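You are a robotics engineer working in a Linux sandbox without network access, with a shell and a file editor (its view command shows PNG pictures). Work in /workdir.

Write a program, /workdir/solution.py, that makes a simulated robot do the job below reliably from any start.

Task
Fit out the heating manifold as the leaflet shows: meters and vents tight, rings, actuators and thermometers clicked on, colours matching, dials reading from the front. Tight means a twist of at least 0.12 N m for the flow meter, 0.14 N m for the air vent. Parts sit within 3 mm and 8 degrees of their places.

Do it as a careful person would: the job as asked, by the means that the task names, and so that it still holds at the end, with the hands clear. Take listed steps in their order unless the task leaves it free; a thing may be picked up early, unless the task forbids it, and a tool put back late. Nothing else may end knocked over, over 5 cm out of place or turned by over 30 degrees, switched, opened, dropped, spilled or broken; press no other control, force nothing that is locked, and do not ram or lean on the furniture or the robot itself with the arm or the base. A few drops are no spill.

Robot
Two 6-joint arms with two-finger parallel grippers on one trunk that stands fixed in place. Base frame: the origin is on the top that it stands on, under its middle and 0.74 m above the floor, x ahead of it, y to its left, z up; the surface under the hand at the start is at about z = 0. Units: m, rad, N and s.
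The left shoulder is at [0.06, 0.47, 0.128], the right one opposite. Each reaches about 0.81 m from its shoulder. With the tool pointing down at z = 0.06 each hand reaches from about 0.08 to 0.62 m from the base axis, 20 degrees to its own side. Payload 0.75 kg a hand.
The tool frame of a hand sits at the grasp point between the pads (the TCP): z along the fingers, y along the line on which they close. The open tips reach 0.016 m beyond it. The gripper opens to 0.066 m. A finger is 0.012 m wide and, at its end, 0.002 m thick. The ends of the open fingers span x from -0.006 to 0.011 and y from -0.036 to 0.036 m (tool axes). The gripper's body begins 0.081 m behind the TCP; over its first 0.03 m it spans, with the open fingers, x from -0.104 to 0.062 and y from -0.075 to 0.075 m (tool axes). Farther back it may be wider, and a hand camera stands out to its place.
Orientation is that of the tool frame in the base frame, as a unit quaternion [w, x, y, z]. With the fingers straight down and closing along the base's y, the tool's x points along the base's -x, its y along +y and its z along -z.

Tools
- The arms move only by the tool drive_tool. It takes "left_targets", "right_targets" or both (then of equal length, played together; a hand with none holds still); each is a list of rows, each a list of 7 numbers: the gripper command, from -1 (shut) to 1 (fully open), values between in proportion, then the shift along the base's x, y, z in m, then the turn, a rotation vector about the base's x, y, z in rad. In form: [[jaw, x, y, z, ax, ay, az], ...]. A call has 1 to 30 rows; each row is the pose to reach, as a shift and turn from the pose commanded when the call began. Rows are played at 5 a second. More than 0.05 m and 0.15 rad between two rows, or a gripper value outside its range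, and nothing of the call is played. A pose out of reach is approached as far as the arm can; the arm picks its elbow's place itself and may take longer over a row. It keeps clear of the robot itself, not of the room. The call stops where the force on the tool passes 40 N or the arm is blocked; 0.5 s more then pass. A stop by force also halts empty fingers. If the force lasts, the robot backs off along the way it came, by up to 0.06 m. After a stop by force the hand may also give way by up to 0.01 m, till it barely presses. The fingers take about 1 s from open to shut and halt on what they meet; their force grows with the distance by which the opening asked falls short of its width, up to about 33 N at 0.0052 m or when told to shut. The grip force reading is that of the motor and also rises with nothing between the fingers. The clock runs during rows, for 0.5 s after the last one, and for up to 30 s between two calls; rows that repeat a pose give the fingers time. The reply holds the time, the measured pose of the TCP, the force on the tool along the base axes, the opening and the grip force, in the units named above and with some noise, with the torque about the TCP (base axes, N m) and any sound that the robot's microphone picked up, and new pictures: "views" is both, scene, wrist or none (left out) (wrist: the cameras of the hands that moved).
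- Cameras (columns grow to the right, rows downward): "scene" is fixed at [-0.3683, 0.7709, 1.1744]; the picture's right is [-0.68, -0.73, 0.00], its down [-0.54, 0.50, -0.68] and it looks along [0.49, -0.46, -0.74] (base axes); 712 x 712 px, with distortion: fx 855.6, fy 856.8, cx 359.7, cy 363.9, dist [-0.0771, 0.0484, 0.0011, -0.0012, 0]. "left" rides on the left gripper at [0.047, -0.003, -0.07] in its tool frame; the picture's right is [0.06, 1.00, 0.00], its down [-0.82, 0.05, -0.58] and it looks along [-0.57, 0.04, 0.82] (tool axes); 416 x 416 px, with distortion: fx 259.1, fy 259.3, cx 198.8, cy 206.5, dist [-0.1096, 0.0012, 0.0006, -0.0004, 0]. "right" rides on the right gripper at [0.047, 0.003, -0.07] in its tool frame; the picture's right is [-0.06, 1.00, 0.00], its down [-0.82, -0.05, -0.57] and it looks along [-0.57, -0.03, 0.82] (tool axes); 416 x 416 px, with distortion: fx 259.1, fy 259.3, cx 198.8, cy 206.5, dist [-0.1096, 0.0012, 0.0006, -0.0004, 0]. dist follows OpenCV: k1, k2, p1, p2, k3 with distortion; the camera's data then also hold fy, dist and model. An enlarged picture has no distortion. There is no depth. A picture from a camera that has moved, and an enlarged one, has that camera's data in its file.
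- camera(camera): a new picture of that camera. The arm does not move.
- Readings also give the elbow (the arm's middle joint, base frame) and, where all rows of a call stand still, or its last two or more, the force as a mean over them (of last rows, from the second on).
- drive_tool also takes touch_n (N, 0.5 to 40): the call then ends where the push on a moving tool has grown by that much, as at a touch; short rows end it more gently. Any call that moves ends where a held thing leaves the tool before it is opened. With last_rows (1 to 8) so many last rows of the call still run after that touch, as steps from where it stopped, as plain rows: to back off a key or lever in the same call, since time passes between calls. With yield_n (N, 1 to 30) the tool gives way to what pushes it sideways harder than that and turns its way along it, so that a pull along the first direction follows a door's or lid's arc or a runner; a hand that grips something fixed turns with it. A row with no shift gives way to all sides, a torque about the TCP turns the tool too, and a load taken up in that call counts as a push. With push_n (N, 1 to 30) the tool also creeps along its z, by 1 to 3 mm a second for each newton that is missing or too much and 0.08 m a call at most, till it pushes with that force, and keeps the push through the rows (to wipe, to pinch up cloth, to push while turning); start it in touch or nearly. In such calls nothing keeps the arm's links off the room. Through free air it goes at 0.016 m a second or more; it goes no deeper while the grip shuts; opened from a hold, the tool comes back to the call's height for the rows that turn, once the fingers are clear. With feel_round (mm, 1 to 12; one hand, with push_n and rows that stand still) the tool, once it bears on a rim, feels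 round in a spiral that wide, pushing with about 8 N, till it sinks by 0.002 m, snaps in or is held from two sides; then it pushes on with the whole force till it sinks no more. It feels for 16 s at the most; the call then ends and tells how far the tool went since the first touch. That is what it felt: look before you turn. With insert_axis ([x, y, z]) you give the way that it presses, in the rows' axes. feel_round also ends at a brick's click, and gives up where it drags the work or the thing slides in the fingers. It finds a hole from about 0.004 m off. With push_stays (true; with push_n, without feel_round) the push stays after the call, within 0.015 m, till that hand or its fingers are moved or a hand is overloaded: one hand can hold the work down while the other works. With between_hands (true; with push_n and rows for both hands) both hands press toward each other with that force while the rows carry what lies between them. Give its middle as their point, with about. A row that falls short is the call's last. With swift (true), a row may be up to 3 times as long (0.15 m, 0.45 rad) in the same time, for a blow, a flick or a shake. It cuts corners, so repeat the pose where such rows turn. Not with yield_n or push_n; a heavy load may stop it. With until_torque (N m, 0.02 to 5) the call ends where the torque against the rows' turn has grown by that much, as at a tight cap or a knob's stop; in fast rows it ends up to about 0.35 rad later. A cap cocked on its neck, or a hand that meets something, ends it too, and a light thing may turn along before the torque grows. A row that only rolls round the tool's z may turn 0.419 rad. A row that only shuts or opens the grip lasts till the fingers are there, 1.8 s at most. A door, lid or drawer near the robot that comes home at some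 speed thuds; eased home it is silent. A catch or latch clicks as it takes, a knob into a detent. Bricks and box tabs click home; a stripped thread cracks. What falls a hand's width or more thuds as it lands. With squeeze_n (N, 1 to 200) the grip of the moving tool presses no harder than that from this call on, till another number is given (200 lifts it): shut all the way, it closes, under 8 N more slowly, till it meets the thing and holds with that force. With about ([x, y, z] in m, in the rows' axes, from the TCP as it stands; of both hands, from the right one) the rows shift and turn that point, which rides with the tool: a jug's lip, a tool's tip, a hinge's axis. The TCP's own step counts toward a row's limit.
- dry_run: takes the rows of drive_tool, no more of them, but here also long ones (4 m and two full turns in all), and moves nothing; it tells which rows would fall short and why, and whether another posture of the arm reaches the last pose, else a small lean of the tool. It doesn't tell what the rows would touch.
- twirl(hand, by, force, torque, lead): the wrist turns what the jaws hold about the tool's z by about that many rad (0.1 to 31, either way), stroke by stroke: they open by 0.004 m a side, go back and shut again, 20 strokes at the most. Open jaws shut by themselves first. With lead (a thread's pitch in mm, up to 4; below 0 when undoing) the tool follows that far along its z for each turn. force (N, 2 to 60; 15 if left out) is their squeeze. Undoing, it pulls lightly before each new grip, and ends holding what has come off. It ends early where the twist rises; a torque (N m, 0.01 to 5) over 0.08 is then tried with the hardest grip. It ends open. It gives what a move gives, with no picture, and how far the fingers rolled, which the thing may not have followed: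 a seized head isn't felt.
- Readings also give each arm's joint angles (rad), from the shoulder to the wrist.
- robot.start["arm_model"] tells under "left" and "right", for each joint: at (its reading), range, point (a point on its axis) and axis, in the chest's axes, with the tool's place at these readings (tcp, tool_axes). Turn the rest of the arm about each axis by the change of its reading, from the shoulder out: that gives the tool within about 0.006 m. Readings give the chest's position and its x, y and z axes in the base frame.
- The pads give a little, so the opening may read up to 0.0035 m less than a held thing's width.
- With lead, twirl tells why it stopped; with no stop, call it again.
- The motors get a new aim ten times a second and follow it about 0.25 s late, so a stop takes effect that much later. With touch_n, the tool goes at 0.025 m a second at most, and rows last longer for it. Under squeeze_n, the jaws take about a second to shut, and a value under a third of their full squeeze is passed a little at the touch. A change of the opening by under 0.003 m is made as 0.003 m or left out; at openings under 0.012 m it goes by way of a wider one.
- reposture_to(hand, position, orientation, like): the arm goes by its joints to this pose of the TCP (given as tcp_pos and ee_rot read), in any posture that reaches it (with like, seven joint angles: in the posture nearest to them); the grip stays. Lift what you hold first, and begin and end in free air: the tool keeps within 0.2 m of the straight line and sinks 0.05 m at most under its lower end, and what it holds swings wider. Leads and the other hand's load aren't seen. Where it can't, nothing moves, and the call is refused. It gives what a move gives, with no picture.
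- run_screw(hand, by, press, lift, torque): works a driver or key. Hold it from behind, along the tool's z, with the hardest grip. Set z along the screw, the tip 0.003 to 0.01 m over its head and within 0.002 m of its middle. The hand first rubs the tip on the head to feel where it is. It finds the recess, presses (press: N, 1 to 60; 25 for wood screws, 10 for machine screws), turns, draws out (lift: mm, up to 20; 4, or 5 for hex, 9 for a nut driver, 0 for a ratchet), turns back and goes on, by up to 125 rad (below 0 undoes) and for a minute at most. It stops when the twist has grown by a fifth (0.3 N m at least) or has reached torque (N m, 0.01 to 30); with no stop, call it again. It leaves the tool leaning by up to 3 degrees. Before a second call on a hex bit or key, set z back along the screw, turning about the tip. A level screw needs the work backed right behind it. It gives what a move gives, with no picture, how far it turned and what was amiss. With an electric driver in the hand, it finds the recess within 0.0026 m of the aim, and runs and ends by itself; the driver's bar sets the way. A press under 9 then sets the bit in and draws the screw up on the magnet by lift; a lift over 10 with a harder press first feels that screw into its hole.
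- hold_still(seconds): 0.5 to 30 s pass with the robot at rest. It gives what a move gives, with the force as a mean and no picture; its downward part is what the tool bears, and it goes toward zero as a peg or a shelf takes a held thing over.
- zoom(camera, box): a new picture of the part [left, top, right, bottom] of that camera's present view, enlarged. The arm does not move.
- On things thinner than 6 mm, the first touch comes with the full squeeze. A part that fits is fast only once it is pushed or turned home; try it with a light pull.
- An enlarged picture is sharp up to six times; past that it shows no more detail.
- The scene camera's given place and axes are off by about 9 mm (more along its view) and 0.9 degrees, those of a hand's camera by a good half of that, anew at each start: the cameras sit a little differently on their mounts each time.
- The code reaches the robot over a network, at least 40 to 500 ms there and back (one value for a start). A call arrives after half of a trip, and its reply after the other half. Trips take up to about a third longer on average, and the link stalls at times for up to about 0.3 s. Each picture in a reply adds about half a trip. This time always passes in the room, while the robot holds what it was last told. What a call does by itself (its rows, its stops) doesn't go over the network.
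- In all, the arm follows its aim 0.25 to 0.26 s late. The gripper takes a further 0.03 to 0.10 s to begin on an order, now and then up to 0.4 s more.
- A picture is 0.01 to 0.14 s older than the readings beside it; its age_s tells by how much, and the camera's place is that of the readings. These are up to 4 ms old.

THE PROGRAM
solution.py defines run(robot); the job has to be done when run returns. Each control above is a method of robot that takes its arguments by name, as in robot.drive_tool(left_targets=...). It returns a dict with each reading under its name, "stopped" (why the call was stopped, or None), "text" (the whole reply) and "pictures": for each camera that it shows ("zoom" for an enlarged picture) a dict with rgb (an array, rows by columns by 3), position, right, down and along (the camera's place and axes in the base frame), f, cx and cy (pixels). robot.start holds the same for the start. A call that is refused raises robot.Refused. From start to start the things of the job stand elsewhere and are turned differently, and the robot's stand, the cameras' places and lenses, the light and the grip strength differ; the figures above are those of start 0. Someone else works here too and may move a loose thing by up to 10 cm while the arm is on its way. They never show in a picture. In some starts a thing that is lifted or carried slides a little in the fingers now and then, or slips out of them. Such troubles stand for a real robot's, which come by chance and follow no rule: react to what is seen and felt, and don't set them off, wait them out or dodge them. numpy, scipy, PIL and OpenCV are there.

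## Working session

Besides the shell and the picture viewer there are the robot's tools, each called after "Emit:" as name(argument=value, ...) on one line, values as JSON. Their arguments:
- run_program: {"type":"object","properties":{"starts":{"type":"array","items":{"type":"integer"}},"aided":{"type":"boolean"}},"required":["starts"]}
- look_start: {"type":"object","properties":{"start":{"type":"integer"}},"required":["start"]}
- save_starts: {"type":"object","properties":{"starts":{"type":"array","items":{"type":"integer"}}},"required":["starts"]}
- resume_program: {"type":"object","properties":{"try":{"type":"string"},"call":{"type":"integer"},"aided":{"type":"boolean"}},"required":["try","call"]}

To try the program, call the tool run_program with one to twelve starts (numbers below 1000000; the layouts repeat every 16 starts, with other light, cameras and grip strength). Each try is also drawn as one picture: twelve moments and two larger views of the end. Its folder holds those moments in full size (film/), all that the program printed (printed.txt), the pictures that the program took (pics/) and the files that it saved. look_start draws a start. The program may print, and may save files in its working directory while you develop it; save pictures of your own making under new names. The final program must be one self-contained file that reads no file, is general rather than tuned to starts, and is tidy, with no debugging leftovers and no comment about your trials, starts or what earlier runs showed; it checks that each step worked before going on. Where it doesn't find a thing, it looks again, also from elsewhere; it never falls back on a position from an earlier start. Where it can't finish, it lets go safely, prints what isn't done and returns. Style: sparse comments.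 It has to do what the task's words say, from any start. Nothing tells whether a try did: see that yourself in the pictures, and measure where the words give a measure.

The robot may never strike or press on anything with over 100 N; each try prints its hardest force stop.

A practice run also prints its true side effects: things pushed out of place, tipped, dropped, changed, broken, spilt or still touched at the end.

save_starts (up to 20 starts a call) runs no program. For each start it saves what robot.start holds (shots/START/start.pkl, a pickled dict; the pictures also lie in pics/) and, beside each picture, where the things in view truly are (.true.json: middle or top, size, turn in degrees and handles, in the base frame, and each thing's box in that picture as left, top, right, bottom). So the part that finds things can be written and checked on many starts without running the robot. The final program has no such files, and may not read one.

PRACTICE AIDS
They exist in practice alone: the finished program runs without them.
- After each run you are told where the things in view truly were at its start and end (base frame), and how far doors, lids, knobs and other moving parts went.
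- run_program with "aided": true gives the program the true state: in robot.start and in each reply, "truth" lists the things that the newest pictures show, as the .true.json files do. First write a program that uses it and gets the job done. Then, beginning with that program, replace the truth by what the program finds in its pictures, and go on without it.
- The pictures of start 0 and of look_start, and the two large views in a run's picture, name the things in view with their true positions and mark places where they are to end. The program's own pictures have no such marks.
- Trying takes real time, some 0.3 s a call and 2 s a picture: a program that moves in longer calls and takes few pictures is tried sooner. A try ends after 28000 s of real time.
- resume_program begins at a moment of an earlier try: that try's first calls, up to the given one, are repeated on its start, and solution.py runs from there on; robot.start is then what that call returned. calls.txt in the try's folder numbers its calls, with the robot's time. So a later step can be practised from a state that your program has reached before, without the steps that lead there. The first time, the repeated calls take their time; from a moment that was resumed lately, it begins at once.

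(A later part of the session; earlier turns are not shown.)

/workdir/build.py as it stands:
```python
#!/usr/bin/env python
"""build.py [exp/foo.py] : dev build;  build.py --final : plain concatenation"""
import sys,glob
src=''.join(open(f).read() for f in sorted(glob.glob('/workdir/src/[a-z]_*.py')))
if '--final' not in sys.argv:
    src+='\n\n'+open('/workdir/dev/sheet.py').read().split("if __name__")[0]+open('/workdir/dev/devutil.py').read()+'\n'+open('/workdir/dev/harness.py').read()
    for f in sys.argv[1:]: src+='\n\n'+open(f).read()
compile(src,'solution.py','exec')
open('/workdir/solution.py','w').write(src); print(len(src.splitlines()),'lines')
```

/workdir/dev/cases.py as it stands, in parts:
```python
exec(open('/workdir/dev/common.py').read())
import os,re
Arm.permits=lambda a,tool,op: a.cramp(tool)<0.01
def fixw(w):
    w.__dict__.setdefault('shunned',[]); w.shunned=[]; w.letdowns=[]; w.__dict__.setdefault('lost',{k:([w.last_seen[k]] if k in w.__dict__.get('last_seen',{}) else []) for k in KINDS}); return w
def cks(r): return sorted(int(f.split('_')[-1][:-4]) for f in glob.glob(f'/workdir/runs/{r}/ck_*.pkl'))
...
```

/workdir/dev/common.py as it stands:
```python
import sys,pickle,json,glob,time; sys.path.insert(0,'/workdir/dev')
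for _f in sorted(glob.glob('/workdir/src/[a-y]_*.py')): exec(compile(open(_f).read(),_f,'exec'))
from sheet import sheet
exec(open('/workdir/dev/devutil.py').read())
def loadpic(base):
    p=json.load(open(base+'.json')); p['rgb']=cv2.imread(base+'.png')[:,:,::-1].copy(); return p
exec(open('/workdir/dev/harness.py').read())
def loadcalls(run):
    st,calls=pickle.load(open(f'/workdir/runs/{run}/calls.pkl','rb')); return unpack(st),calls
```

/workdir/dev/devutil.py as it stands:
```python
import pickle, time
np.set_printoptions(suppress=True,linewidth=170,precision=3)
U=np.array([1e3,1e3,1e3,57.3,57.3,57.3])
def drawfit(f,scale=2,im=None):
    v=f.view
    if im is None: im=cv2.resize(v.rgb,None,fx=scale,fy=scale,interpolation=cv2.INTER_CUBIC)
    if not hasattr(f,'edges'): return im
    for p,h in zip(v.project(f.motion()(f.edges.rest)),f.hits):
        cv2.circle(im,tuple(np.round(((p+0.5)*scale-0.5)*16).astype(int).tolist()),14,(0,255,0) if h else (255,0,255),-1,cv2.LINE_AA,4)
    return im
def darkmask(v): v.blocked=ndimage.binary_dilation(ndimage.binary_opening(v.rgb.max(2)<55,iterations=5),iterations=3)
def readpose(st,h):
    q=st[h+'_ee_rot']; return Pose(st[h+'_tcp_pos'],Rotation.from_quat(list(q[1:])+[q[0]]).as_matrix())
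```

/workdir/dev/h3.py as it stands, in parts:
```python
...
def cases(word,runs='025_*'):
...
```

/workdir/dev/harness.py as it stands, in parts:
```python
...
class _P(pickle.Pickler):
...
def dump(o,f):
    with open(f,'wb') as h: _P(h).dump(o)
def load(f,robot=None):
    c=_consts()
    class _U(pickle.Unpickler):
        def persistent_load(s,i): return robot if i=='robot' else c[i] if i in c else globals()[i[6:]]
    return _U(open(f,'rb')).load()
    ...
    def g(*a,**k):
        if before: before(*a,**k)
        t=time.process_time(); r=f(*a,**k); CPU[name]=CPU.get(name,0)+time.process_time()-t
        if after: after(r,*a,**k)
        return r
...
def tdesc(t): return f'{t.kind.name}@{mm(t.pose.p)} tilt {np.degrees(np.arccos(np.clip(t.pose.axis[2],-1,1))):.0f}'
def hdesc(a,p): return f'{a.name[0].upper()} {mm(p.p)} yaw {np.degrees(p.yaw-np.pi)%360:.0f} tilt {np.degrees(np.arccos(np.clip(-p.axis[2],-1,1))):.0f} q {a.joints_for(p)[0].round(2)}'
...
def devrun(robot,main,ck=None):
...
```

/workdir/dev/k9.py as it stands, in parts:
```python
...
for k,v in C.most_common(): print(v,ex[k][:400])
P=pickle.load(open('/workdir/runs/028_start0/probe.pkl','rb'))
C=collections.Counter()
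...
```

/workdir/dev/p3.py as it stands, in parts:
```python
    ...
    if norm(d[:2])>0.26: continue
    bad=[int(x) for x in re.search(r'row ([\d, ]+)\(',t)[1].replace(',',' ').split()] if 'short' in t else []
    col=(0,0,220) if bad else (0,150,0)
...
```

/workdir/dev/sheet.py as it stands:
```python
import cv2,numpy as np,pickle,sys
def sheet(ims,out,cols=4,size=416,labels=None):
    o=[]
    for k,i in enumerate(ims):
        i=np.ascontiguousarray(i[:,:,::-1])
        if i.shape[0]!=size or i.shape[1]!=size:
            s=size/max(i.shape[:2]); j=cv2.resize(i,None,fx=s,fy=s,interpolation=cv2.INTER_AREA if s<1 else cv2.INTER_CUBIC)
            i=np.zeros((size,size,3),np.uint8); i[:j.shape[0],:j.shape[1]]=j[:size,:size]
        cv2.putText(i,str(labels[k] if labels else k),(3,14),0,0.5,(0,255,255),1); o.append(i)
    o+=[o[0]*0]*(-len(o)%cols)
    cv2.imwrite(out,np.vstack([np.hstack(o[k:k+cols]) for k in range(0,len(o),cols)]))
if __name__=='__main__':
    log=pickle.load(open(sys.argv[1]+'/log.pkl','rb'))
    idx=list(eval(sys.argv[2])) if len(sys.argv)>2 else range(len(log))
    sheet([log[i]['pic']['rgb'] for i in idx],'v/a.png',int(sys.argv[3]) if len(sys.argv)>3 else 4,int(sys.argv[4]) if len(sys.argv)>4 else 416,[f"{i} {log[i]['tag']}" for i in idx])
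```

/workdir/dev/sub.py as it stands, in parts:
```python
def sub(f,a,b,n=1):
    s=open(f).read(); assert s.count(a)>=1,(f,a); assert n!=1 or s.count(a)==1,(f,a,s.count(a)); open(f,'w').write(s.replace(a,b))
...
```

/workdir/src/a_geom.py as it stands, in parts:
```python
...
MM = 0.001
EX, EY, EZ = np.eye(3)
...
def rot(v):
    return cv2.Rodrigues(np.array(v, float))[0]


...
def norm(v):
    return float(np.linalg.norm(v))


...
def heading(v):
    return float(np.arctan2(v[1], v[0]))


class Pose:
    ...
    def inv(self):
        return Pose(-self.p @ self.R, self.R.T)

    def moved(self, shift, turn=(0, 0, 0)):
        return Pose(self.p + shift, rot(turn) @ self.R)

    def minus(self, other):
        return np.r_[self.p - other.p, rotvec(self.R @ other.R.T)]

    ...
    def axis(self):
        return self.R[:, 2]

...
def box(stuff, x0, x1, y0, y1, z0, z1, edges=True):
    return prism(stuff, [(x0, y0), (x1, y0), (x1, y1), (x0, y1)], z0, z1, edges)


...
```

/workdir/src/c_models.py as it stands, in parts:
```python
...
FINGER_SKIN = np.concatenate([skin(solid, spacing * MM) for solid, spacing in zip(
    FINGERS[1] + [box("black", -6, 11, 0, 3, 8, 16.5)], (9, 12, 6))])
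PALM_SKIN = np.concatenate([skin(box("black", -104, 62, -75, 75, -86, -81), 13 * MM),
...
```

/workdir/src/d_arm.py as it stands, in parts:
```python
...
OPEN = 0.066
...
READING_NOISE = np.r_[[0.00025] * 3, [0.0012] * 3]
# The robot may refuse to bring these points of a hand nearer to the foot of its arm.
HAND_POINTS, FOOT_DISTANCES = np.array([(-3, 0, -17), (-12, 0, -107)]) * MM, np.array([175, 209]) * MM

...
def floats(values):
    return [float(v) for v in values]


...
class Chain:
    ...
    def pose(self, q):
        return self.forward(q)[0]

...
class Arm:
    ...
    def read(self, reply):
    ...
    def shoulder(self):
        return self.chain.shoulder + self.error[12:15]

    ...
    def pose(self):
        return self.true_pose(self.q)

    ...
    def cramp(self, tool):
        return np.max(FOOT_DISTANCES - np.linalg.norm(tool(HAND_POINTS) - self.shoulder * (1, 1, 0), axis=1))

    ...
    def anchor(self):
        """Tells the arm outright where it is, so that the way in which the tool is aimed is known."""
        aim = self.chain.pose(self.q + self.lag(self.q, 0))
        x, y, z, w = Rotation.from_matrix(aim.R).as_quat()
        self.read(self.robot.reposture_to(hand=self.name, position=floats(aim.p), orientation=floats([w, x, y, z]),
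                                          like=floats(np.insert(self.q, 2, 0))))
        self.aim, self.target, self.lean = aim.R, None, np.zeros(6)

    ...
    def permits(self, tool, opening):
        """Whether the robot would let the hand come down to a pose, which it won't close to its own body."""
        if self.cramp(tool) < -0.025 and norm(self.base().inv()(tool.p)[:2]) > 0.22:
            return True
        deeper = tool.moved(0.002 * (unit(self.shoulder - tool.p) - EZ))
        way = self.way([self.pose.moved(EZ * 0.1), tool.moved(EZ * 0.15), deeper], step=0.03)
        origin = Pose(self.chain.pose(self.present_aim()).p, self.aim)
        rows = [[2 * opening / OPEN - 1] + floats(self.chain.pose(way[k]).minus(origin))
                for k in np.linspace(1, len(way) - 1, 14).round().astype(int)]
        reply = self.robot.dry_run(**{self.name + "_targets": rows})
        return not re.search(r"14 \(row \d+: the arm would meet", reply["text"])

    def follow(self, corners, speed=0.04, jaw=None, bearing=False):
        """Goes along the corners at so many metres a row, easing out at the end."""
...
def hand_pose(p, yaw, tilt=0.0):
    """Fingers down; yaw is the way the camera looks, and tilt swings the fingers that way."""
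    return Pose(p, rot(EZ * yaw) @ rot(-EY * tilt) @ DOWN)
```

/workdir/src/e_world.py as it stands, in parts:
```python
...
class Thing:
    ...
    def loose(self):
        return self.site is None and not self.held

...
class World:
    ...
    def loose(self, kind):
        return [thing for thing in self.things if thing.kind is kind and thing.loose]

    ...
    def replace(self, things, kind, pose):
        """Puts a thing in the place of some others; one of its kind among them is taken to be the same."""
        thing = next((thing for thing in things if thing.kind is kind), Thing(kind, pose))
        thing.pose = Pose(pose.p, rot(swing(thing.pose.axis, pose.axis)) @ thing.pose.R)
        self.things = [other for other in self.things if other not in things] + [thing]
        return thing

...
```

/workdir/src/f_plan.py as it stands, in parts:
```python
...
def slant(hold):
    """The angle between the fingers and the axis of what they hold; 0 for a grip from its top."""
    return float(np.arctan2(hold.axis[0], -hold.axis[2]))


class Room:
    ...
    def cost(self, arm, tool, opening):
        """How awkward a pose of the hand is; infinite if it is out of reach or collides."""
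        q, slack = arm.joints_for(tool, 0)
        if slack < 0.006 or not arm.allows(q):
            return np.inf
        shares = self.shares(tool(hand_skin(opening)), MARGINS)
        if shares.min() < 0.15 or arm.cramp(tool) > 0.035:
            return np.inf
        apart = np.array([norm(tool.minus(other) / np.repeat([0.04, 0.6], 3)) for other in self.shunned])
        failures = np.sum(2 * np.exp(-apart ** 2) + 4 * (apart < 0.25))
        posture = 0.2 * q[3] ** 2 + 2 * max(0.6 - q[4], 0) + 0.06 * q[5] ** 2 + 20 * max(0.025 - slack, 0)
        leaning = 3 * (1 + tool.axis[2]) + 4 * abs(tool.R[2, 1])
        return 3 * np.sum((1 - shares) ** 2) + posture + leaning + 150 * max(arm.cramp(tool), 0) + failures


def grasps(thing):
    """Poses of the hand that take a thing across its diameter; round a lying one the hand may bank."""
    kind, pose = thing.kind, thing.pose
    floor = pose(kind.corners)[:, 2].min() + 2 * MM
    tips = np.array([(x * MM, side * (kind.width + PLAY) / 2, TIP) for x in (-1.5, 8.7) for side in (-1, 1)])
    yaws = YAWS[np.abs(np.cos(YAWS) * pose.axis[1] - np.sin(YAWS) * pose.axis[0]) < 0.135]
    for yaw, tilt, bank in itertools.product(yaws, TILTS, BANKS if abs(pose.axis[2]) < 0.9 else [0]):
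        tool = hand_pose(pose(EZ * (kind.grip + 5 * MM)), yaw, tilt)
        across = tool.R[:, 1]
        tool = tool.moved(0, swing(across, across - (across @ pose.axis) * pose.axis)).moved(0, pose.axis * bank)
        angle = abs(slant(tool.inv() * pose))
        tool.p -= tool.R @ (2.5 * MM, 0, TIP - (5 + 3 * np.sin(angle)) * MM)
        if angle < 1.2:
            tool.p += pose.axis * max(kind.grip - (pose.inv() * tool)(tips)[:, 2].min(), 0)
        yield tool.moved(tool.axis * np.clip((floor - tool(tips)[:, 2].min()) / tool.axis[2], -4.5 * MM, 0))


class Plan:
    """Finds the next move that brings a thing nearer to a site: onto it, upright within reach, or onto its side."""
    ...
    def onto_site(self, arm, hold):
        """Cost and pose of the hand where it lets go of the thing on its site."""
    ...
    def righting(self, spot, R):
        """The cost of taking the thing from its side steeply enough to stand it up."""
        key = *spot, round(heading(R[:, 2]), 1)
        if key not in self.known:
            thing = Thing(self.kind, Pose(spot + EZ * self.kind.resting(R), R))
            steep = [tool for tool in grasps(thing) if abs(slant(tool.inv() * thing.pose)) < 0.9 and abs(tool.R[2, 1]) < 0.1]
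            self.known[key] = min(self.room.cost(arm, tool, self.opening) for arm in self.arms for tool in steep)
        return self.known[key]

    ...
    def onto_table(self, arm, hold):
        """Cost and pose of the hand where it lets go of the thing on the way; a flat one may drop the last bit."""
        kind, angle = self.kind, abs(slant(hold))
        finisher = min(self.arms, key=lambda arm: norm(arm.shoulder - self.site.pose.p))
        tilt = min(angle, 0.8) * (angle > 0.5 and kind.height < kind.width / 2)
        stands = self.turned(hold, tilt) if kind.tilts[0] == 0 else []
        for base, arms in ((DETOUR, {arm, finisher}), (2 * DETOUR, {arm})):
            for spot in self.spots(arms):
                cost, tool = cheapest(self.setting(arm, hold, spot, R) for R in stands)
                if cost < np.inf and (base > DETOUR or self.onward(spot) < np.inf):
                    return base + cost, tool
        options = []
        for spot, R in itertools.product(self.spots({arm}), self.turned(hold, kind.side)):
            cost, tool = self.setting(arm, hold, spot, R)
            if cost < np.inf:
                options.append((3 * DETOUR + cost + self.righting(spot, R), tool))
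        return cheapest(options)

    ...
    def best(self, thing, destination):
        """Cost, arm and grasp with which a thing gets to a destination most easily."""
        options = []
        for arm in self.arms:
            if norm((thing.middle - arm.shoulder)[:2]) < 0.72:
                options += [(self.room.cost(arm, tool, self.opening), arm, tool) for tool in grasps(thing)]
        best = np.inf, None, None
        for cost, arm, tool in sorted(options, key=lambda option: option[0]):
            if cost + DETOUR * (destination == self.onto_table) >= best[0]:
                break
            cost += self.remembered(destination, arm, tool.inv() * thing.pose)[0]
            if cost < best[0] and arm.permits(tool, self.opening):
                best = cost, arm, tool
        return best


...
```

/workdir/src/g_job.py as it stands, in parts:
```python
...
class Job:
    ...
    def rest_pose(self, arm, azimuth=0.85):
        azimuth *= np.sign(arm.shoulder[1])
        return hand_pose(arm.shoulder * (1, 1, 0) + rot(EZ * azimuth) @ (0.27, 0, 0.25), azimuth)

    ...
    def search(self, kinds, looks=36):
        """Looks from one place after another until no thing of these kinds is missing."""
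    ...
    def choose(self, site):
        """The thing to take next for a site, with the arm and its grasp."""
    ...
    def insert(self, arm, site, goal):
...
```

```bash
cd /workdir; cat > exp/p2.py <<'E'
def probe(job):
    out=[]
    for arm in job.arms:
        arm.anchor()
        azimuth = heading(arm.pose.p - arm.shoulder) * np.sign(arm.shoulder[1])
        arm.follow([job.rest_pose(arm, azimuth), job.rest_pose(arm)], jaw=0.037)
    def ask(arm,az,yaw,tilt,z,op,tag):
        foot=arm.shoulder*(1,1,0)
        rs=np.arange(0.25,0.085,-0.01)
        mids=[hand_pose(foot+rot(EZ*az)@(0.3,0,0.2),az),hand_pose(foot+rot(EZ*az)@(0.27,0,0.1),az+yaw/2,tilt/2)]
        tools=[hand_pose(foot+rot(EZ*az)@(r,0,z),az+yaw,tilt) for r in rs]
        rows=[[2*op/OPEN-1]+floats(t.minus(Pose(arm.reading.p,arm.aim))) for t in mids+tools]
        try: rep=job.robot.dry_run(**{arm.name+'_targets':rows})
        except job.robot.Refused as e: rep={'text':'REFUSED '+str(e)}
        out.append((tag,arm.name,az,yaw,tilt,z,op,rep['text']))
    for arm in job.arms:
        for az in np.arange(-1.6,1.61,0.1): ask(arm,az,0,0,0.02,0.037,'az')
        for az in (0,0.8,-0.8):
            for z in (0.01,0.03,0.05,0.08,0.12): ask(arm,az,0,0,z,0.037,'z')
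            for op in (0.0,0.025,0.066): ask(arm,az,0,0,0.02,op,'op')
            for yaw in (0.4,0.8,1.57,2.2,2.7,-0.8,-1.57,-2.7): ask(arm,az,yaw,0,0.02,0.037,'yaw')
            for tilt in (-0.2,-0.45,-0.7,0.2): ask(arm,az,0,tilt,0.02,0.037,'tilt')
            for tilt in (0.2,0.45,0.7,0.87): ask(arm,az,2.7,tilt,0.02,0.037,'tilt2')
    pickle.dump(out,open('probe.pkl','wb'))
def run(robot): devrun(robot,probe)
E
python build.py exp/p2.py
```

```text
2293 lines
```

Emit:
run_program(starts=[1])

```text
start 1: the program ran to its end; ended at 39 s after 214 calls; force stops 0; side effects: none; picture: runs/035_start1/film.png
truly, at the start (base frame, m): lock collar middle [0.201, 0.228, 0.006], turned -72.0 degrees; lock collar middle [0.142, -0.04, 0.006], turned 150.0 degrees; lock collar middle [0.181, 0.465, 0.006], turned 98.0 degrees; lock collar middle [0.159, 0.371, 0.006], turned 152.0 degrees; flow meter middle [0.403, 0.392, 0.05], turned -91.0 degrees; valve adapter ring middle [0.166, -0.173, 0.006], turned -106.0 degrees; yellow actuator middle [0.127, -0.296, 0.026], turned -128.0 degrees; flow meter middle [0.402, 0.339, 0.05], turned -91.0 degrees; valve adapter ring middle [0.222, -0.308, 0.006], turned -74.0 degrees; green actuator middle [0.38, -0.289, 0.021], turned -179.0 degrees; flow meter middle [0.401, 0.286, 0.05], turned -91.0 degrees; valve adapter ring middle [0.31, -0.27, 0.006], turned -71.0 degrees; orange actuator middle [0.226, -0.427, 0.026], turned -98.0 degrees; flow meter middle [0.4, 0.233, 0.05], turned -91.0 degrees; valve adapter ring middle [0.309, -0.329, 0.006], turned -75.0 degrees; purple actuator middle [0.334, -0.406, 0.026], turned -87.0 degrees
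truly, at the end (base frame, m): lock collar middle [0.201, 0.228, 0.006], turned -72.0 degrees; lock collar middle [0.181, 0.465, 0.006], turned 98.0 degrees; lock collar middle [0.159, 0.371, 0.006], turned 152.0 degrees; flow meter middle [0.403, 0.392, 0.05], turned -91.0 degrees; yellow actuator middle [0.127, -0.296, 0.026], turned -128.0 degrees; flow meter middle [0.402, 0.339, 0.05], turned -91.0 degrees; valve adapter ring middle [0.222, -0.308, 0.006], turned -74.0 degrees; green actuator middle [0.38, -0.289, 0.021], turned -179.0 degrees; flow meter middle [0.401, 0.286, 0.05], turned -91.0 degrees; orange actuator middle [0.226, -0.427, 0.026], turned -98.0 degrees; flow meter middle [0.4, 0.233, 0.05], turned -91.0 degrees; purple actuator middle [0.334, -0.406, 0.026], turned -87.0 degrees; air vent middle [0.343, 0.393, 0.047], turned -91.0 degrees; red thermometer middle [0.341, 0.287, 0.024], turned -91.0 degrees; air vent middle [0.342, 0.34, 0.047], turned -91.0 degrees; blue thermometer middle [0.34, 0.234, 0.024], turned -91.0 degrees
calls 214 pics 0 sim 12s real 49s cpu 1s mishaps 0
```

```bash
cd /workdir; cat > dev/p4.py <<'E'
import pickle,re,numpy as np
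o=pickle.load(open('/workdir/runs/035_start1/probe.pkl','rb'))
rs=np.arange(0.25,0.085,-0.01)
last=None
for tag,name,az,yaw,tilt,z,op,t in o:
    m=re.search(r'\(row (\d+): ([^;]*); short by ([\d.]+)',t)
    r='ok' if not m else '%.0f%s'%(1000*(rs[int(m[1])-3]+float(m[3])),'' if 'body' in m[2] else '('+m[2][:8]+')') if int(m[1])>2 else 'early'
    key=(tag,name,None if tag=='az' else az)
    if key!=last: print('\n',key,end=' ')
    last=key
    print({'az':'%.1f'%az,'z':z,'op':op,'yaw':yaw,'tilt':tilt,'tilt2':tilt}[tag],'->',r,end='; ')
E
python dev/p4.py
```

```text
 ('az', 'left', None) -1.6 -> 141; -1.5 -> 140; -1.4 -> 137; -1.3 -> 137; -1.2 -> 140; -1.1 -> 143; -1.0 -> 144; -0.9 -> 145; -0.8 -> 145; -0.7 -> 145; -0.6 -> 144; -0.5 -> 145; -0.4 -> 145; -0.3 -> 145; -0.2 -> 144; -0.1 -> 142; 0.0 -> 142; 0.1 -> 143; 0.2 -> 144; 0.3 -> 144; 0.4 -> 144; 0.5 -> 142; 0.6 -> 144; 0.7 -> 145; 0.8 -> 144; 0.9 -> 143; 1.0 -> 142; 1.1 -> 139; 1.2 -> 136; 1.3 -> 133; 1.4 -> 135; 1.5 -> 138; 1.6 -> 138; 
 ('z', 'left', 0) 0.01 -> 162; 0.03 -> 141; 0.05 -> 131; 0.08 -> 125; 0.12 -> ok; 
 ('op', 'left', 0) 0.0 -> 142; 0.025 -> 142; 0.066 -> 142; 
 ('yaw', 'left', 0) 0.4 -> 155; 0.8 -> 163; 1.57 -> 159; 2.2 -> 160; 2.7 -> 155; -0.8 -> 160; -1.57 -> 160; -2.7 -> 258(joint 6 ); 
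 ('tilt', 'left', 0) -0.2 -> 130; -0.45 -> 124; -0.7 -> 122; 0.2 -> 178; 
 ('tilt2', 'left', 0) 0.2 -> 145; 0.45 -> 132; 0.7 -> 127; 0.87 -> 126; 
 ('z', 'left', 0.8) 0.01 -> 148; 0.03 -> 144; 0.05 -> 134; 0.08 -> 129; 0.12 -> ok; 
 ('op', 'left', 0.8) 0.0 -> 144; 0.025 -> 144; 0.066 -> 144; 
 ('yaw', 'left', 0.8) 0.4 -> 147; 0.8 -> 163; 1.57 -> 163; 2.2 -> 169; 2.7 -> 159; -0.8 -> 169; -1.57 -> 163; -2.7 -> 148; 
 ('tilt', 'left', 0.8) -0.2 -> 134; -0.45 -> 126; -0.7 -> 125; 0.2 -> 182; 
 ('tilt2', 'left', 0.8) 0.2 -> 148; 0.45 -> 136; 0.7 -> 134; 0.87 -> 131; 
 ('z', 'left', -0.8) 0.01 -> 145; 0.03 -> 144; 0.05 -> 135; 0.08 -> 130; 0.12 -> ok; 
 ('op', 'left', -0.8) 0.0 -> 145; 0.025 -> 145; 0.066 -> 145; 
 ('yaw', 'left', -0.8) 0.4 -> 158; 0.8 -> 171; 1.57 -> 165; 2.2 -> 170; 2.7 -> 152; -0.8 -> 167; -1.57 -> 274(joint 6 ); -2.7 -> 258(joint 6 ); 
 ('tilt', 'left', -0.8) -0.2 -> 135; -0.45 -> 127; -0.7 -> 126; 0.2 -> 184; 
 ('tilt2', 'left', -0.8) 0.2 -> 140; 0.45 -> 130; 0.7 -> 127; 0.87 -> 126; 
 ('az', 'right', None) -1.6 -> 139; -1.5 -> 137; -1.4 -> 135; -1.3 -> 131; -1.2 -> 135; -1.1 -> 138; -1.0 -> 141; -0.9 -> 142; -0.8 -> 144; -0.7 -> 144; -0.6 -> 142; -0.5 -> 141; -0.4 -> 142; -0.3 -> 142; -0.2 -> 141; -0.1 -> 140; 0.0 -> 139; 0.1 -> 140; 0.2 -> 142; 0.3 -> 144; 0.4 -> 144; 0.5 -> 144; 0.6 -> 143; 0.7 -> 144; 0.8 -> 144; 0.9 -> 144; 1.0 -> 144; 1.1 -> 141; 1.2 -> 140; 1.3 -> 138; 1.4 -> 138; 1.5 -> 140; 1.6 -> 142; 
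 ('z', 'right', 0) 0.01 -> 139; 0.03 -> 139; 0.05 -> 129; 0.08 -> 124; 0.12 -> ok; 
 ('op', 'right', 0) 0.0 -> 139; 0.025 -> 139; 0.066 -> 139; 
 ('yaw', 'right', 0) 0.4 -> 151; 0.8 -> 159; 1.57 -> 157; 2.2 -> 161; 2.7 -> 258(joint 6 ); -0.8 -> 161; -1.57 -> 157; -2.7 -> 152; 
 ('tilt', 'right', 0) -0.2 -> 129; -0.45 -> 121; -0.7 -> 121; 0.2 -> 175; 
 ('tilt2', 'right', 0) 0.2 -> 258(joint 6 ); 0.45 -> 257(joint 6 ); 0.7 -> 256(joint 6 ); 0.87 -> 256(joint 6 ); 
 ('z', 'right', 0.8) 0.01 -> 144; 0.03 -> 142; 0.05 -> 134; 0.08 -> 129; 0.12 -> ok; 
 ('op', 'right', 0.8) 0.0 -> 144; 0.025 -> 144; 0.066 -> 144; 
 ('yaw', 'right', 0.8) 0.4 -> 152; 0.8 -> 168; 1.57 -> 274(joint 6 ); 2.2 -> 266(joint 6 ); 2.7 -> 258(joint 6 ); -0.8 -> 170; -1.57 -> 164; -2.7 -> 152; 
 ('tilt', 'right', 0.8) -0.2 -> 134; -0.45 -> 128; -0.7 -> 126; 0.2 -> 154; 
 ('tilt2', 'right', 0.8) 0.2 -> 258(joint 6 ); 0.45 -> 257(joint 6 ); 0.7 -> 256(joint 6 ); 0.87 -> 256(joint 6 ); 
 ('z', 'right', -0.8) 0.01 -> 144; 0.03 -> 142; 0.05 -> 132; 0.08 -> 127; 0.12 -> ok; 
 ('op', 'right', -0.8) 0.0 -> 144; 0.025 -> 144; 0.066 -> 144; 
 ('yaw', 'right', -0.8) 0.4 -> 158; 0.8 -> 168; 1.57 -> 161; 2.2 -> 165; 2.7 -> 146; -0.8 -> 164; -1.57 -> 161; -2.7 -> 158; 
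 ('tilt', 'right', -0.8) -0.2 -> 132; -0.45 -> 125; -0.7 -> 125; 0.2 -> 181; 
 ('tilt2', 'right', -0.8) 0.2 -> 134; 0.45 -> 124; 0.7 -> 122; 0.87 -> 121; 
```

```bash
cd /workdir; export OMP_NUM_THREADS=1 OPENBLAS_NUM_THREADS=1; cat > dev/p5.py <<'E'
exec(open('/workdir/dev/common.py').read())
import re
from scipy.optimize import least_squares
P=[];Rs=[];Y=[];T=[]
o=pickle.load(open('runs/028_start0/probe.pkl','rb'))
zs=np.arange(0.16,-0.001,-0.02)
for name,p,R,rep in o:
    t=rep['text']
    if 'joint' in t: continue
    s=1 if name=='left' else -1
    if norm((p-[0.06,0.47*s,0])[:2])>0.26: continue
    bad=[int(x) for x in re.search(r'row ([\d, ]+)\(',t)[1].replace(',',' ').split()] if 'short' in t else []
    z=zs[bad[0]-2]+float(re.search(r'short by ([\d.]+)',t)[1]) if bad else 0.003
    if z>0.06: continue
    P.append(p+EZ*z-[0.06,0.47*s,0]); Rs.append(R); Y.append(bool(bad)); T.append('old')
o=pickle.load(open('/workdir/runs/035_start1/probe.pkl','rb'))
rs=np.arange(0.25,0.085,-0.01)
for tag,name,az,yaw,tilt,z,op,t in o:
    m=re.search(r'\(row (\d+): ([^;]*); short by ([\d.]+)',t)
    if not m or 'body' not in m[2] or tag=='op' or (tag=='az' and round(az*10)%4): continue
    r=rs[int(m[1])-3]+float(m[3]); tool=hand_pose(rot(EZ*az)@(r,0,z),az+yaw,tilt)
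    P.append(tool.p); Rs.append(tool.R); Y.append(True); T.append((tag,name,round(az,1),yaw,tilt,z))
P,Rs,Y=map(np.array,(P,Rs,Y)); print(len(Y),Y.sum())
def clear(x,n):
    ds=[]
    for k in range(n):
        a=x[1+4*k:5+4*k]
        for s in (-1,1):
            c=P+Rs@(a[:3]*[1,s,1])
            ds.append(np.hypot(np.hypot(c[:,0],c[:,1]),c[:,2]-x[0])-a[3])
    return np.min(ds,0)
for n in (2,3,4):
    best=None
    for seed in range(30):
        rng=np.random.default_rng(seed)
        x0=np.r_[0.03,np.ravel([[rng.uniform(-.05,.05),rng.uniform(0,.06),rng.uniform(-.14,0.01),0.14] for k in range(n)])]
        def f(x): d=clear(x,n); return np.where(Y,d,np.minimum(d,0))*1000
        r=least_squares(f,x0,loss='soft_l1',x_scale=0.01)
        if best is None or r.cost<best.cost: best=r
    d=clear(best.x,n); print(n,round(best.cost,1),(best.x*1000).round(1),'rms',(d[Y].std()*1000).round(1),'worst bad',np.sort(d[Y])[[0,1,2,-12,-8,-3,-2,-1]].round(3),'worst ok',np.sort(d[~Y])[:4].round(3))
    print([T[k] for k in np.argsort(-d*Y)[:8]])
E
python dev/p5.py; dev/lg 034_start1001 960 1010 XXX 230
```

```text
327 166
2 630.1 [ 29.9  -5.1  19.  -93.7 167.7   6.2  26.5 -24.1 138.3] rms 6.1 worst bad [-0.013 -0.011 -0.011  0.009  0.014  0.02   0.021  0.023] worst ok [-0.009 -0.005 -0.001 -0.001]
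[('tilt', 'left', -0.8, 0, 0.2, 0.02), ('tilt', 'left', 0.8, 0, 0.2, 0.02), ('tilt', 'right', -0.8, 0, 0.2, 0.02), ('tilt', 'left', 0, 0, 0.2, 0.02), ('z', 'left', 0, 0, 0, 0.01), 'old', ('tilt', 'right', 0, 0, 0.2, 0.02), 'old']
3 585.4 [  32.    -9.6   31.8 -105.3  162.1    4.8   25.3  -26.5  139.8   41.2   -0.  -118.5  141. ] rms 5.4 worst bad [-0.014 -0.012 -0.011  0.008  0.01   0.013  0.014  0.016] worst ok [-0.009 -0.005 -0.001 -0.001]
['old', ('z', 'left', 0, 0, 0, 0.01), ('tilt', 'left', -0.8, 0, 0.2, 0.02), ('tilt', 'left', 0.8, 0, 0.2, 0.02), ('yaw', 'left', -0.8, 0.8, 0, 0.02), 'old', ('tilt', 'right', -0.8, 0, 0.2, 0.02), ('yaw', 'right', 0.8, -0.8, 0, 0.02)]
4 597.4 [  40.     3.7  -25.2  -18.6  135.2  -15.5   37.7  -91.   143.9   13.2   29.6  -78.   144.8 -216.5   68.1  -61.4  -44.4] rms 6.0 worst bad [-0.015 -0.014 -0.014  0.008  0.012  0.02   0.021  0.022] worst ok [-0.006 -0.004 -0.001  0.   ]
[('tilt', 'left', -0.8, 0, 0.2, 0.02), ('tilt', 'left', 0.8, 0, 0.2, 0.02), ('tilt', 'right', -0.8, 0, 0.2, 0.02), ('tilt', 'left', 0, 0, 0.2, 0.02), ('z', 'left', 0, 0, 0, 0.01), ('tilt', 'right', 0, 0, 0.2, 0.02), 'old', 'old']
[967 1444s]    bear 0 miss [ 0.  -0.   0.1] F [-1.3 -1.3 -0.5] 
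[968 1446s]    twists 16 9 11 9 14 12 32 (58) z 109.4
[971 1447s]    site True 60.2 117/0.73 
[971 1447s] done air vent on the return bar
[971 1447s] ===== lock collar for purple real 1357
[971 1447s] -- fetch
[971 1447s] choose lock collar@[170.1 121.6  -0.7] tilt 0 R [170.2 121.9  20.2] yaw 75 tilt 11 q [ 1.42  1.03  0.6  -0.04  1.32  0.15]
[974 1454s]    sight False 31/1.00 cam change [ 0.2 -0.2  0.2  0.   0.   0. ] local [0. 0. 0.]
[978 1461s]    settle 1.6 of 2.0 in 3
[982 1467s]    settle 3.5 of 1.1 in 3
[982 1467s] PRINT Trying again after: the hand did not get to the lock collar
[982 1467s] MISHAP w 36.8 R [171.9 124.6  23.6] yaw 75 tilt 12 q [ 1.42  1.04  0.57 -0.04  1.33  0.14]
[983 1468s]    bear 0 miss [-0.3 -1.5 -2.4] F [-0.7 -1.1 -2.5] 
[985 1472s] -- fetch
[986 1472s]    permits True cramp -394.3 R [169.  117.4  18.8] yaw 240 tilt 11 q [ 1.44  1.01  0.64 -0.09  1.31 -2.7 ] every row is in reach
[986 1472s] choose lock collar@[171.3 121.4  -0.6] tilt 0 R [169.  117.4  18.8] yaw 240 tilt 11 q [ 1.44  1.01  0.64 -0.09  1.31 -2.7 ]
[990 1480s]    sight False 36/1.00 cam change [0. 0. 0. 0. 0. 0.] local [0. 0. 0.]
[991 1480s]    permits True cramp -393.7 R [168.6 116.9  18.6] yaw 240 tilt 11 q [ 1.44  1.01  0.65 -0.09  1.3  -2.7 ] every row is in reach
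[993 1485s]    settle 0.7 of 2.0 in 1
[994 1487s]    settle 0.8 of 1.1 in 0
[995 1488s]    shut 23.7
[996 1490s] -- deliver
[1000 1497s]    hold ['152/0.68', '145/0.64'] change [ 0.8 -0.   0.1  0.   0.  -0. ] slant 11.7 w 23.7 TRUE[-2.3  1.9 -0.6] tilt 0 z 0.147
[1000 1497s]    insert [ 361.  -146.2   84. ] R [ 361.1 -140.3  105.2] yaw 90 tilt 12 q [ 0.94  0.53  1.24 -0.14  1.54 -0.58]
[1004 1505s]    settle 0.7 of 0.9 in 3
[1006 1508s]    bear 3 miss [0.4 1.8 4. ] F [-2.  -4.9  7. ] origin z 118.9
[1008 1512s]    bear 4 miss [0.6 0.3 2.6] F [ 0.  -2.1  6.1] origin z 86.5
[1009 1513s]    bear 0 miss [-0.   0.  -0.2] F [-1.2 -2.9 -3.2] origin z 86.3
```

```bash
cd /workdir; export OMP_NUM_THREADS=1 OPENBLAS_NUM_THREADS=1; cp -r src old/src_034; cat dev/sub.py; python - <<'E'
import sys; sys.path.insert(0,'/workdir/dev')
from sub import *
sub('src/d_arm.py','''# The robot may refuse to bring these points of a hand nearer to the foot of its arm.
HAND_POINTS, FOOT_DISTANCES = np.array([(-3, 0, -17), (-12, 0, -107)]) * MM, np.array([175, 209]) * MM''',
'''# The robot keeps these points of a hand about this far from the foot of its arm.
HAND_POINTS = np.array([(6, -26, -24), (6, 26, -24), (-5, -19, -94), (-5, 19, -94)]) * MM
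FOOT_DISTANCES = np.array([138, 138, 168, 168]) * MM''')
sub('src/d_arm.py','''        return np.max(FOOT_DISTANCES - np.linalg.norm(tool(HAND_POINTS) - self.shoulder * (1, 1, 0), axis=1))''',
'''        """By about how much a pose is too near to the arm's foot."""
        return np.max(FOOT_DISTANCES - np.linalg.norm(tool(HAND_POINTS) - (*self.shoulder[:2], 0.03), axis=1))''')
sub('src/d_arm.py','''self.cramp(tool) < -0.025 and''','''self.cramp(tool) < -0.04 and''')
sub('src/d_arm.py','''r"14 \\(row \\d+: the arm would meet", reply''','''r"14 \\(row \\d+: the arm would meet (?!the other)", reply''')
sub('src/f_plan.py','''arm.cramp(tool) > 0.035:''','''arm.cramp(tool) > 0.015:''')
sub('src/f_plan.py','''        return 3 * np.sum((1 - shares) ** 2) + posture + leaning + 150 * max(arm.cramp(tool), 0) + failures''',
'''        return 3 * np.sum((1 - shares) ** 2) + posture + leaning + 200 * max(arm.cramp(tool) + 0.015, 0) + failures''')
sub('src/f_plan.py','''def grasps(thing):
''','''def grasps(thing, arm):
''')
sub('src/f_plan.py','''        yield tool.moved(tool.axis * np.clip((floor - tool(tips)[:, 2].min()) / tool.axis[2], -4.5 * MM, 0))
''','''        tool.p += tool.axis * np.clip((floor - tool(tips)[:, 2].min()) / tool.axis[2], -4.5 * MM, 0)
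        if thing.upright:
            # Close to the arm's foot the fingertips only just span the thing's axis.
            out = np.cross(across, EZ) * np.sign(np.cross(across, EZ) @ (tool.p - arm.shoulder))
            tool.p += out * max(min(arm.cramp(tool) + 0.015, np.max((pose.p - tool(tips)) @ out) - 3 * MM), 0)
        yield tool
''')
sub('src/f_plan.py','''            steep = [tool for tool in grasps(thing) if abs(slant(tool.inv() * thing.pose)) < 0.9 and abs(tool.R[2, 1]) < 0.1]
            self.known[key] = min(self.room.cost(arm, tool, self.opening) for arm in self.arms for tool in steep)
''','''            self.known[key] = min(self.room.cost(arm, tool, self.opening) for arm in self.arms for tool in grasps(thing, arm)
                                  if abs(slant(tool.inv() * thing.pose)) < 0.9 and abs(tool.R[2, 1]) < 0.1)
''')
sub('src/f_plan.py','for tool in grasps(thing)]','for tool in grasps(thing, arm)]')
sub('src/c_models.py','box("black", -6, 11, 0, 3, 8, 16.5)','box("black", -4, 10.5, 0, 3, 8, 16.5)')
E
sed -i 's/a.cramp(tool)<0.01/a.cramp(tool)<0.0/' dev/cases.py
cat > dev/k8.py <<'E'
exec(open('/workdir/dev/cases.py').read())
for r,c in (('034_start1009',959),('034_start1009',934),('034_start1006',1166),('027_start14',1048),('027_start9',954)):
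    c=max(x for x in cks(r) if x<=c)
    job=load(f'runs/{r}/ck_{c}.pkl'); w=fixw(job.world)
    site=next(s for s in w.sites if not s.done and w.loose(s.kind)); site.mishaps=0
    print(r,[tdesc(t) for t in w.loose(site.kind)])
    for k in range(4):
        t=time.time()
        try: a,g,th=job.choose(site)
        except Mishap as e: print(e); break
        plan=Plan(job.world,job.arms,th,site); hold=g.inv()*th.pose
        c2,tool=plan.onto_site(a,hold)
        if c2==np.inf: c2,tool=plan.onto_table(a,hold)
        print('  ',hdesc(a,g),'r %.0f cramp %.0f cost %.1f'%(1000*norm((g.p-a.shoulder)[:2]),1000*a.cramp(g),plan.room.cost(a,g,plan.opening)),'-> %.1f'%c2,tdesc(Thing(th.kind,tool*hold)),round(time.time()-t,1)); job.world.shunned.append(g)
E
python dev/k8.py
```

```text
def sub(f,a,b,n=1):
    s=open(f).read(); assert s.count(a)>=1,(f,a); assert n!=1 or s.count(a)==1,(f,a,s.count(a)); open(f,'w').write(s.replace(a,b))
def between(f,a,b,new):
    s=open(f).read(); i=s.index(a); j=s.index(b,i); open(f,'w').write(s[:i]+new+s[j:])
034_start1009 ['lock collar@[176.8 436.8  -0.6] tilt 0']
   L [186.  442.1  19.7] yaw 210 tilt 50 q [-0.26  0.23  2.39  0.15  1.39 -2.98] r 131 cramp -4 cost 5.7 -> 10.0 lock collar@[340. 480.   8.] tilt 46 0.6
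   L [190.6 440.5  16. ] yaw 15 tilt 40 q [-0.1   0.13  2.43  0.06  1.29  0.12] r 136 cramp -5 cost 5.7 -> 10.0 lock collar@[340.  480.    7.1] tilt 40 0.7
   L [188.9 436.8  17.9] yaw 0 tilt 26 q [ 0.04 -0.08  2.55 -0.03  1.13  0.05] r 134 cramp -3 cost 5.6 -> 12.0 lock collar@[340.  480.   -0.7] tilt 0 0.7
   L [184.5 441.2  20.6] yaw 210 tilt 40 q [-0.24  0.08  2.47  0.14  1.28 -2.95] r 130 cramp -0 cost 7.7 -> 10.0 lock collar@[340.  480.    7.1] tilt 40 0.7
034_start1009 ['lock collar@[155.1 343.4  -0.7] tilt 0', 'lock collar@[176.6 435.9  -0.7] tilt 0']
   L [161.3 337.2  18.8] yaw 315 tilt 11 q [ 0.8  -0.25  2.64 -0.04  0.95  0.03] r 149 cramp -12 cost 1.9 -> 0.5 lock collar@[355.6 -34.6  84. ] tilt 0 0.2
   L [162.7 339.   18.8] yaw 330 tilt 11 q [ 0.73 -0.25  2.64  0.01  0.95  0.2 ] r 148 cramp -6 cost 4.7 -> 0.5 lock collar@[355.6 -34.6  84. ] tilt 0 0.2
   L [159.5 335.8  18.8] yaw 300 tilt 11 q [ 0.86 -0.25  2.64 -0.08  0.95 -0.13] r 148 cramp -5 cost 5.8 -> 0.5 lock collar@[355.6 -34.6  84. ] tilt 0 0.2
   L [159.1 339.4  18.8] yaw 315 tilt 0 q [ 0.79 -0.43  2.76 -0.03  0.81  0.03] r 146 cramp -4 cost 8.1 -> 0.7 lock collar@[355.6 -34.6  84. ] tilt 0 0.2
034_start1006 ['yellow actuator@[ 129.2 -339.2   21.2] tilt 90']
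   R [ 166.2 -365.3   26.6] yaw 325 tilt 40 q [ 0.18 -0.01  2.57  0.53  1.16  0.44] r 163 cramp -3 cost 3.2 -> 11.7 yellow actuator@[ 100. -120.    0.] tilt 0 4.3
   R [ 161.7 -362.1   29.9] yaw 145 tilt 40 q [ 0.2  -0.04  2.58  0.54  1.16 -2.69] r 162 cramp -4 cost 3.5 -> 11.8 yellow actuator@[ 100. -120.    0.] tilt 0 4.9
   R [ 165.5 -362.3   27.7] yaw 317 tilt 31 q [ 0.48 -0.03  2.48  0.29  1.16  0.97] r 164 cramp -13 cost 3.9 -> 12.6 yellow actuator@[ 100. -120.    0.] tilt 0 4.7
   R [ 163.2 -363.2   29.3] yaw 145 tilt 50 q [ 0.12  0.1   2.53  0.57  1.26 -2.8 ] r 162 cramp -4 cost 5.5 -> 11.7 yellow actuator@[120. -60.   0.] tilt 0 4.8
027_start14 ['yellow actuator@[ 124.8 -346.9   21.2] tilt 90']
   R [ 158.  -371.8   29.3] yaw 143 tilt 50 q [ 0.12  0.1   2.53  0.57  1.26 -2.79] r 162 cramp -4 cost 3.7 -> 11.2 yellow actuator@[120. -80.   0.] tilt 0 4.2
   R [ 160.4 -371.1   27.7] yaw 315 tilt 31 q [ 0.48 -0.04  2.48  0.29  1.16  0.98] r 164 cramp -13 cost 2.6 -> 12.6 yellow actuator@[ 100. -120.    0.] tilt 0 4.3
   R [ 159.5 -369.9   28.9] yaw 124 tilt 52 q [ 0.24  0.19  2.43  0.48  1.34 -2.46] r 165 cramp -11 cost 6.0 -> 11.2 yellow actuator@[120. -80.   0.] tilt 0 4.7
   R [ 159.2 -372.7   28. ] yaw 323 tilt 26 q [ 0.35 -0.21  2.63  0.43  1.01  0.68] r 162 cramp -2 cost 4.6 -> 12.6 yellow actuator@[ 100. -120.    0.] tilt 0 4.6
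027_start9 ['lock collar@[208.2 444.4  -0.7] tilt 0']
   L [217.  444.4  18.8] yaw 0 tilt 11 q [ 0.07 -0.23  2.63 -0.04  0.96  0.05] r 153 cramp -15 cost 1.3 -> 0.1 lock collar@[363.7  30.3  84. ] tilt 0 0.2
   L [216.7 442.1  18.8] yaw 345 tilt 11 q [ 0.14 -0.23  2.63 -0.09  0.96 -0.12] r 153 cramp -12 cost 3.6 -> 0.1 lock collar@[363.7  30.3  84. ] tilt 0 0.2
   L [216.7 446.7  18.8] yaw 15 tilt 11 q [ 0.01 -0.24  2.64  0.    0.95  0.21] r 152 cramp -8 cost 5.3 -> 0.1 lock collar@[363.7  30.3  84. ] tilt 0 0.2
   L [215.8 440.   18.8] yaw 330 tilt 11 q [ 0.2  -0.24  2.64 -0.14  0.95 -0.28] r 152 cramp -5 cost 6.3 -> 0.1 lock collar@[363.7  30.3  84. ] tilt 0 0.2
```

```bash
cd /workdir; python - <<'E'
import sys; sys.path.insert(0,'/workdir/dev')
from sub import *
sub('src/f_plan.py','return base + cost, tool','return base + cost + 4 * tilt, tool')
E
grep -E "PRINT|STOPPED|REFUSED" runs/034*/log.txt | grep -v 1009 | cut -c1-200; dev/lg 034_start1001 1060 1175 "permits" 200
```

```text
runs/034_start1001/log.txt:[982 1467s] PRINT Trying again after: the hand did not get to the lock collar
runs/034_start1001/log.txt:[1096 1655s] PRINT Trying again after: the lock collar caught on the rim
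runs/034_start1001/log.txt:[1138 1722s] PRINT Trying again after: the lock collar stuck on its way
runs/034_start1001/log.txt:[1272 1961s] PRINT Trying again after: the adapter ring stuck on its way
runs/034_start1001/log.txt:[1320 2037s] PRINT Trying again after: the yellow actuator is not where it was seen
runs/034_start1003/log.txt:[1014 1187s] PRINT Trying again after: the adapter ring is not where it was seen
runs/034_start1004/log.txt:[881 1059s] PRINT Trying again after: the lock collar is not where it was seen
runs/034_start1005/log.txt:[1043 1269s] STOPPED: stopped in row 4 (right hand): the force on the tool passed its limit at 40 N (the readings are from after the stop); the commanded pose is now the mea
runs/034_start1007/log.txt:[861 1174s] PRINT Trying again after: the lock collar is not where it was seen
runs/034_start1008/log.txt:[891 1375s] PRINT Trying again after: the adapter ring is not where it was seen
runs/034_start1010/log.txt:[1049 1388s] PRINT Trying again after: the lock collar is not where it was seen
runs/034_start1011/log.txt:[1025 1277s] PRINT Trying again after: the green actuator is not where it was seen
runs/034_start1012/log.txt:[1184 1500s] STOPPED: stopped in row 7 (right hand): the held thing left the tool; the commanded pose is now the measured one
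runs/034_start1012/log.txt:[1184 1500s] PRINT Trying again after: stopped in row 7 (right hand): the held thing left the tool; the commanded pose is now the measured one
[1061 1601s]    bear 3 miss [ 0.1 -0.1  9.8] F [-2.3 -3.3 13.2] origin z 124.7
[1062 1603s]    bear 0 miss [ 0.3 -0.4 -0.6] F [ 0.9  0.3 -1.2] origin z 124.1
[1066 1608s]    settle 0.5 of 0.9 in 2
[1068 1612s]    bear 3 miss [ 0.7 -0.   9.7] F [ 0.1 -0.4 13.6] origin z 124.6
[1069 1614s]    bear 0 miss [ 0.1 -0.   0.5] F [-1.5 -3.7 -2.1] origin z 125.1
[1071 1616s]    settle 0.7 of 0.9 in 0
[1073 1620s]    bear 3 miss [ 0.3 -0.5  9.2] F [ 1.2 -0.1 16. ] origin z 124.1
[1074 1622s]    bear 0 miss [-0.2 -0.3 -0.2] F [ 1.3  1.6 -0.2] origin z 124.0
[1079 1628s]    settle 1.0 of 0.9 in 3
[1081 1632s]    bear 3 miss [1.7 0.1 9.6] F [ 0.6 -0.5 14.9] origin z 124.5
[1082 1634s]    bear 0 miss [-0.1 -0.2 -0.1] F [1.2 1.4 0.9] origin z 124.4
[1087 1641s]    settle 1.2 of 0.9 in 3
[1089 1644s]    bear 3 miss [ 0.5 -0.2 10.3] F [ 0.5  0.3 15.6] origin z 125.2
[1090 1646s]    bear 0 miss [-0.6 -0.2 -0.2] F [-0.2 -1.2  0. ] origin z 125.0
[1092 1649s]    settle 0.6 of 0.9 in 0
[1094 1652s]    bear 3 miss [ 0.6 -0.1  8. ] F [-0.7 -2.2 10.9] origin z 122.9
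[1095 1654s]    bear 0 miss [ 0.1 -0.1 -4.6] F [ 2.7  3.4 -1.3] origin z 118.4
[1096 1655s] PRINT Trying again after: the lock collar caught on the rim
[1096 1655s] MISHAP w 23.3 R [362.8 -88.7 143.3] yaw 105 tilt 12 q [ 0.89  0.45  1.23  0.16  1.35 -0.94]
[1097 1657s]    bear 0 miss [-0.6 -0.8  0.4] F [-2.5 -2.7 -3.1] origin z 125.3
[1099 1660s] -- deliver
[1101 1663s]    hold ['123/0.47', '176/0.69'] change [ 0.3 -0.   0.2  0.  -0.  -0. ] slant -11.8 w 23.3 TRUE[-1.5  2.6 -2.8] tilt 3 z 0.14
[1101 1663s]    insert [361.9 -91.2  84. ] R [364.9 -88.7 102.8] yaw 45 tilt 12 q [ 0.96  0.42  1.42 -0.04  1.1   0.22]
[1102 1666s]    settle 0.7 of 0.9 in 0
[1104 1669s]    bear 3 miss [-0.1 -0.2  8.6] F [-1.4 -2.4 13.6] origin z 123.5
[1105 1671s]    bear 0 miss [-0.7 -0.5 -0.3] F [-2.  -2.1 -1.9] origin z 123.2
[1107 1674s]    settle 0.7 of 0.9 in 0
[1109 1677s]    bear 3 miss [0.6 0.4 9.4] F [-1.5 -2.6 13.3] origin z 124.3
[1110 1679s]    bear 0 miss [-0.3 -1.1  0.7] F [-0.8 -0.1 -2. ] origin z 125.0
[1113 1683s]    settle 0.5 of 0.9 in 1
[1115 1686s]    bear 3 miss [-0.2 -0.3  9.1] F [-2.5 -2.6 15.5] origin z 124.1
[1116 1688s]    bear 0 miss [-0.9 -0.3 -0.6] F [-3.6 -4.6 -2.4] origin z 123.5
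[1120 1693s]    settle 0.8 of 0.9 in 2
[1122 1697s]    bear 3 miss [1.8 0.3 9.8] F [-0.5 -1.6 14.2] origin z 124.7
[1123 1699s]    bear 0 miss [-0.4 -0.8 -1.4] F [ 1.1  1.4 -0.5] origin z 123.3
[1127 1704s]    settle 0.6 of 0.9 in 2
[1129 1708s]    bear 3 miss [0.9 0.2 9.9] F [ 0.3 -1.3 15.2] origin z 124.8
[1130 1710s]    bear 0 miss [-0.  -0.1 -0.1] F [1.8 1.1 3.2] origin z 124.7
[1134 1715s]    settle 0.5 of 0.9 in 2
[1136 1718s]    bear 3 miss [0.2 0.5 4.3] F [ 2.6  4.1 12.3] origin z 119.2
[1138 1722s]    bear 4 miss [-0.4 -0.1  4.5] F [-0.4 -0.9 10.5] origin z 88.5
[1138 1722s] PRINT Trying again after: the lock collar stuck on its way
[1138 1722s] MISHAP w 23.3 R [364.5 -89.9 107.2] yaw 45 tilt 12 q [ 0.96  0.41  1.42 -0.04  1.1   0.23]
[1139 1724s]    bear 0 miss [0. 0. 0.] F [3.7 5.7 1.7] origin z 88.5
[1141 1728s] -- deliver
[1144 1733s]    hold ['95/0.36', '184/0.72'] change [ 0.9 -0.2  2.3 -1.1  5.7 -0. ] slant -17.4 w 23.3 TRUE[-2.4  2.2 -1.7] tilt 7 z 0.144
[1144 1733s]    insert [361.9 -91.2  84. ] R [363.1 -93.1 105.5] yaw 300 tilt 17 q [ 1.05  0.66  1.02 -0.28  1.62  2.15]
[1146 1737s]    settle 0.8 of 0.9 in 1
[1148 1741s]    bear 3 miss [-0.8  0.8 -0.6] F [3.  3.8 4.1] origin z 114.5
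[1150 1744s]    bear 4 miss [-0.9  0.7  1.1] F [-1.  -3.   4.4] origin z 85.2
[1151 1746s]    bear 0 miss [-0.1  0.1  0. ] F [ 4.6  7.1 -0.4] origin z 85.2
[1155 1749s]    site True 84.5 95/0.99 TRUE[-4.2  2.3 -1.2] tilt 0 z 0.09
[1155 1749s] -- fasten
[1155 1749s] done lock collar for orange
[1155 1749s] ===== lock collar for green real 1646
[1155 1749s] -- fetch
[1155 1749s] choose lock collar@[ 37.7 230.3  -0.7] tilt 0 L [ 37.6 230.1  20.2] yaw 240 tilt 11 q [ 1.65 -0.26  2.65  0.1   0.59 -0.57]
[1160 1765s]    sight False 0/0.00 cam change [0. 0. 0. 0. 0. 0.] local [0. 0. 0.]
[1161 1768s]    settle 1.4 of 2.0 in 0
[1163 1771s]    settle 0.7 of 1.1 in 1
[1164 1772s]    shut 23.4
[1165 1774s] -- deliver
[1168 1779s]    hold ['116/0.50', '157/0.67'] change [-1.4 -0.   0.2  0.   0.  -0. ] slant -11.4 w 23.4 TRUE[5.8 9.2 5.4] tilt 1 z 0.15
[1168 1779s]    insert [362.7 -36.2  84. ] L [363.6 -34.5 104.3] yaw 240 tilt 11 q [ 0.97  0.74  0.87  0.12  1.46 -1.14]
[1172 1786s]    settle 1.7 of 0.9 in 3
[1174 1790s]    bear 3 miss [-1.3 -1.  -1.2] F [-7.2  7.4 -2.2] origin z 113.8
```

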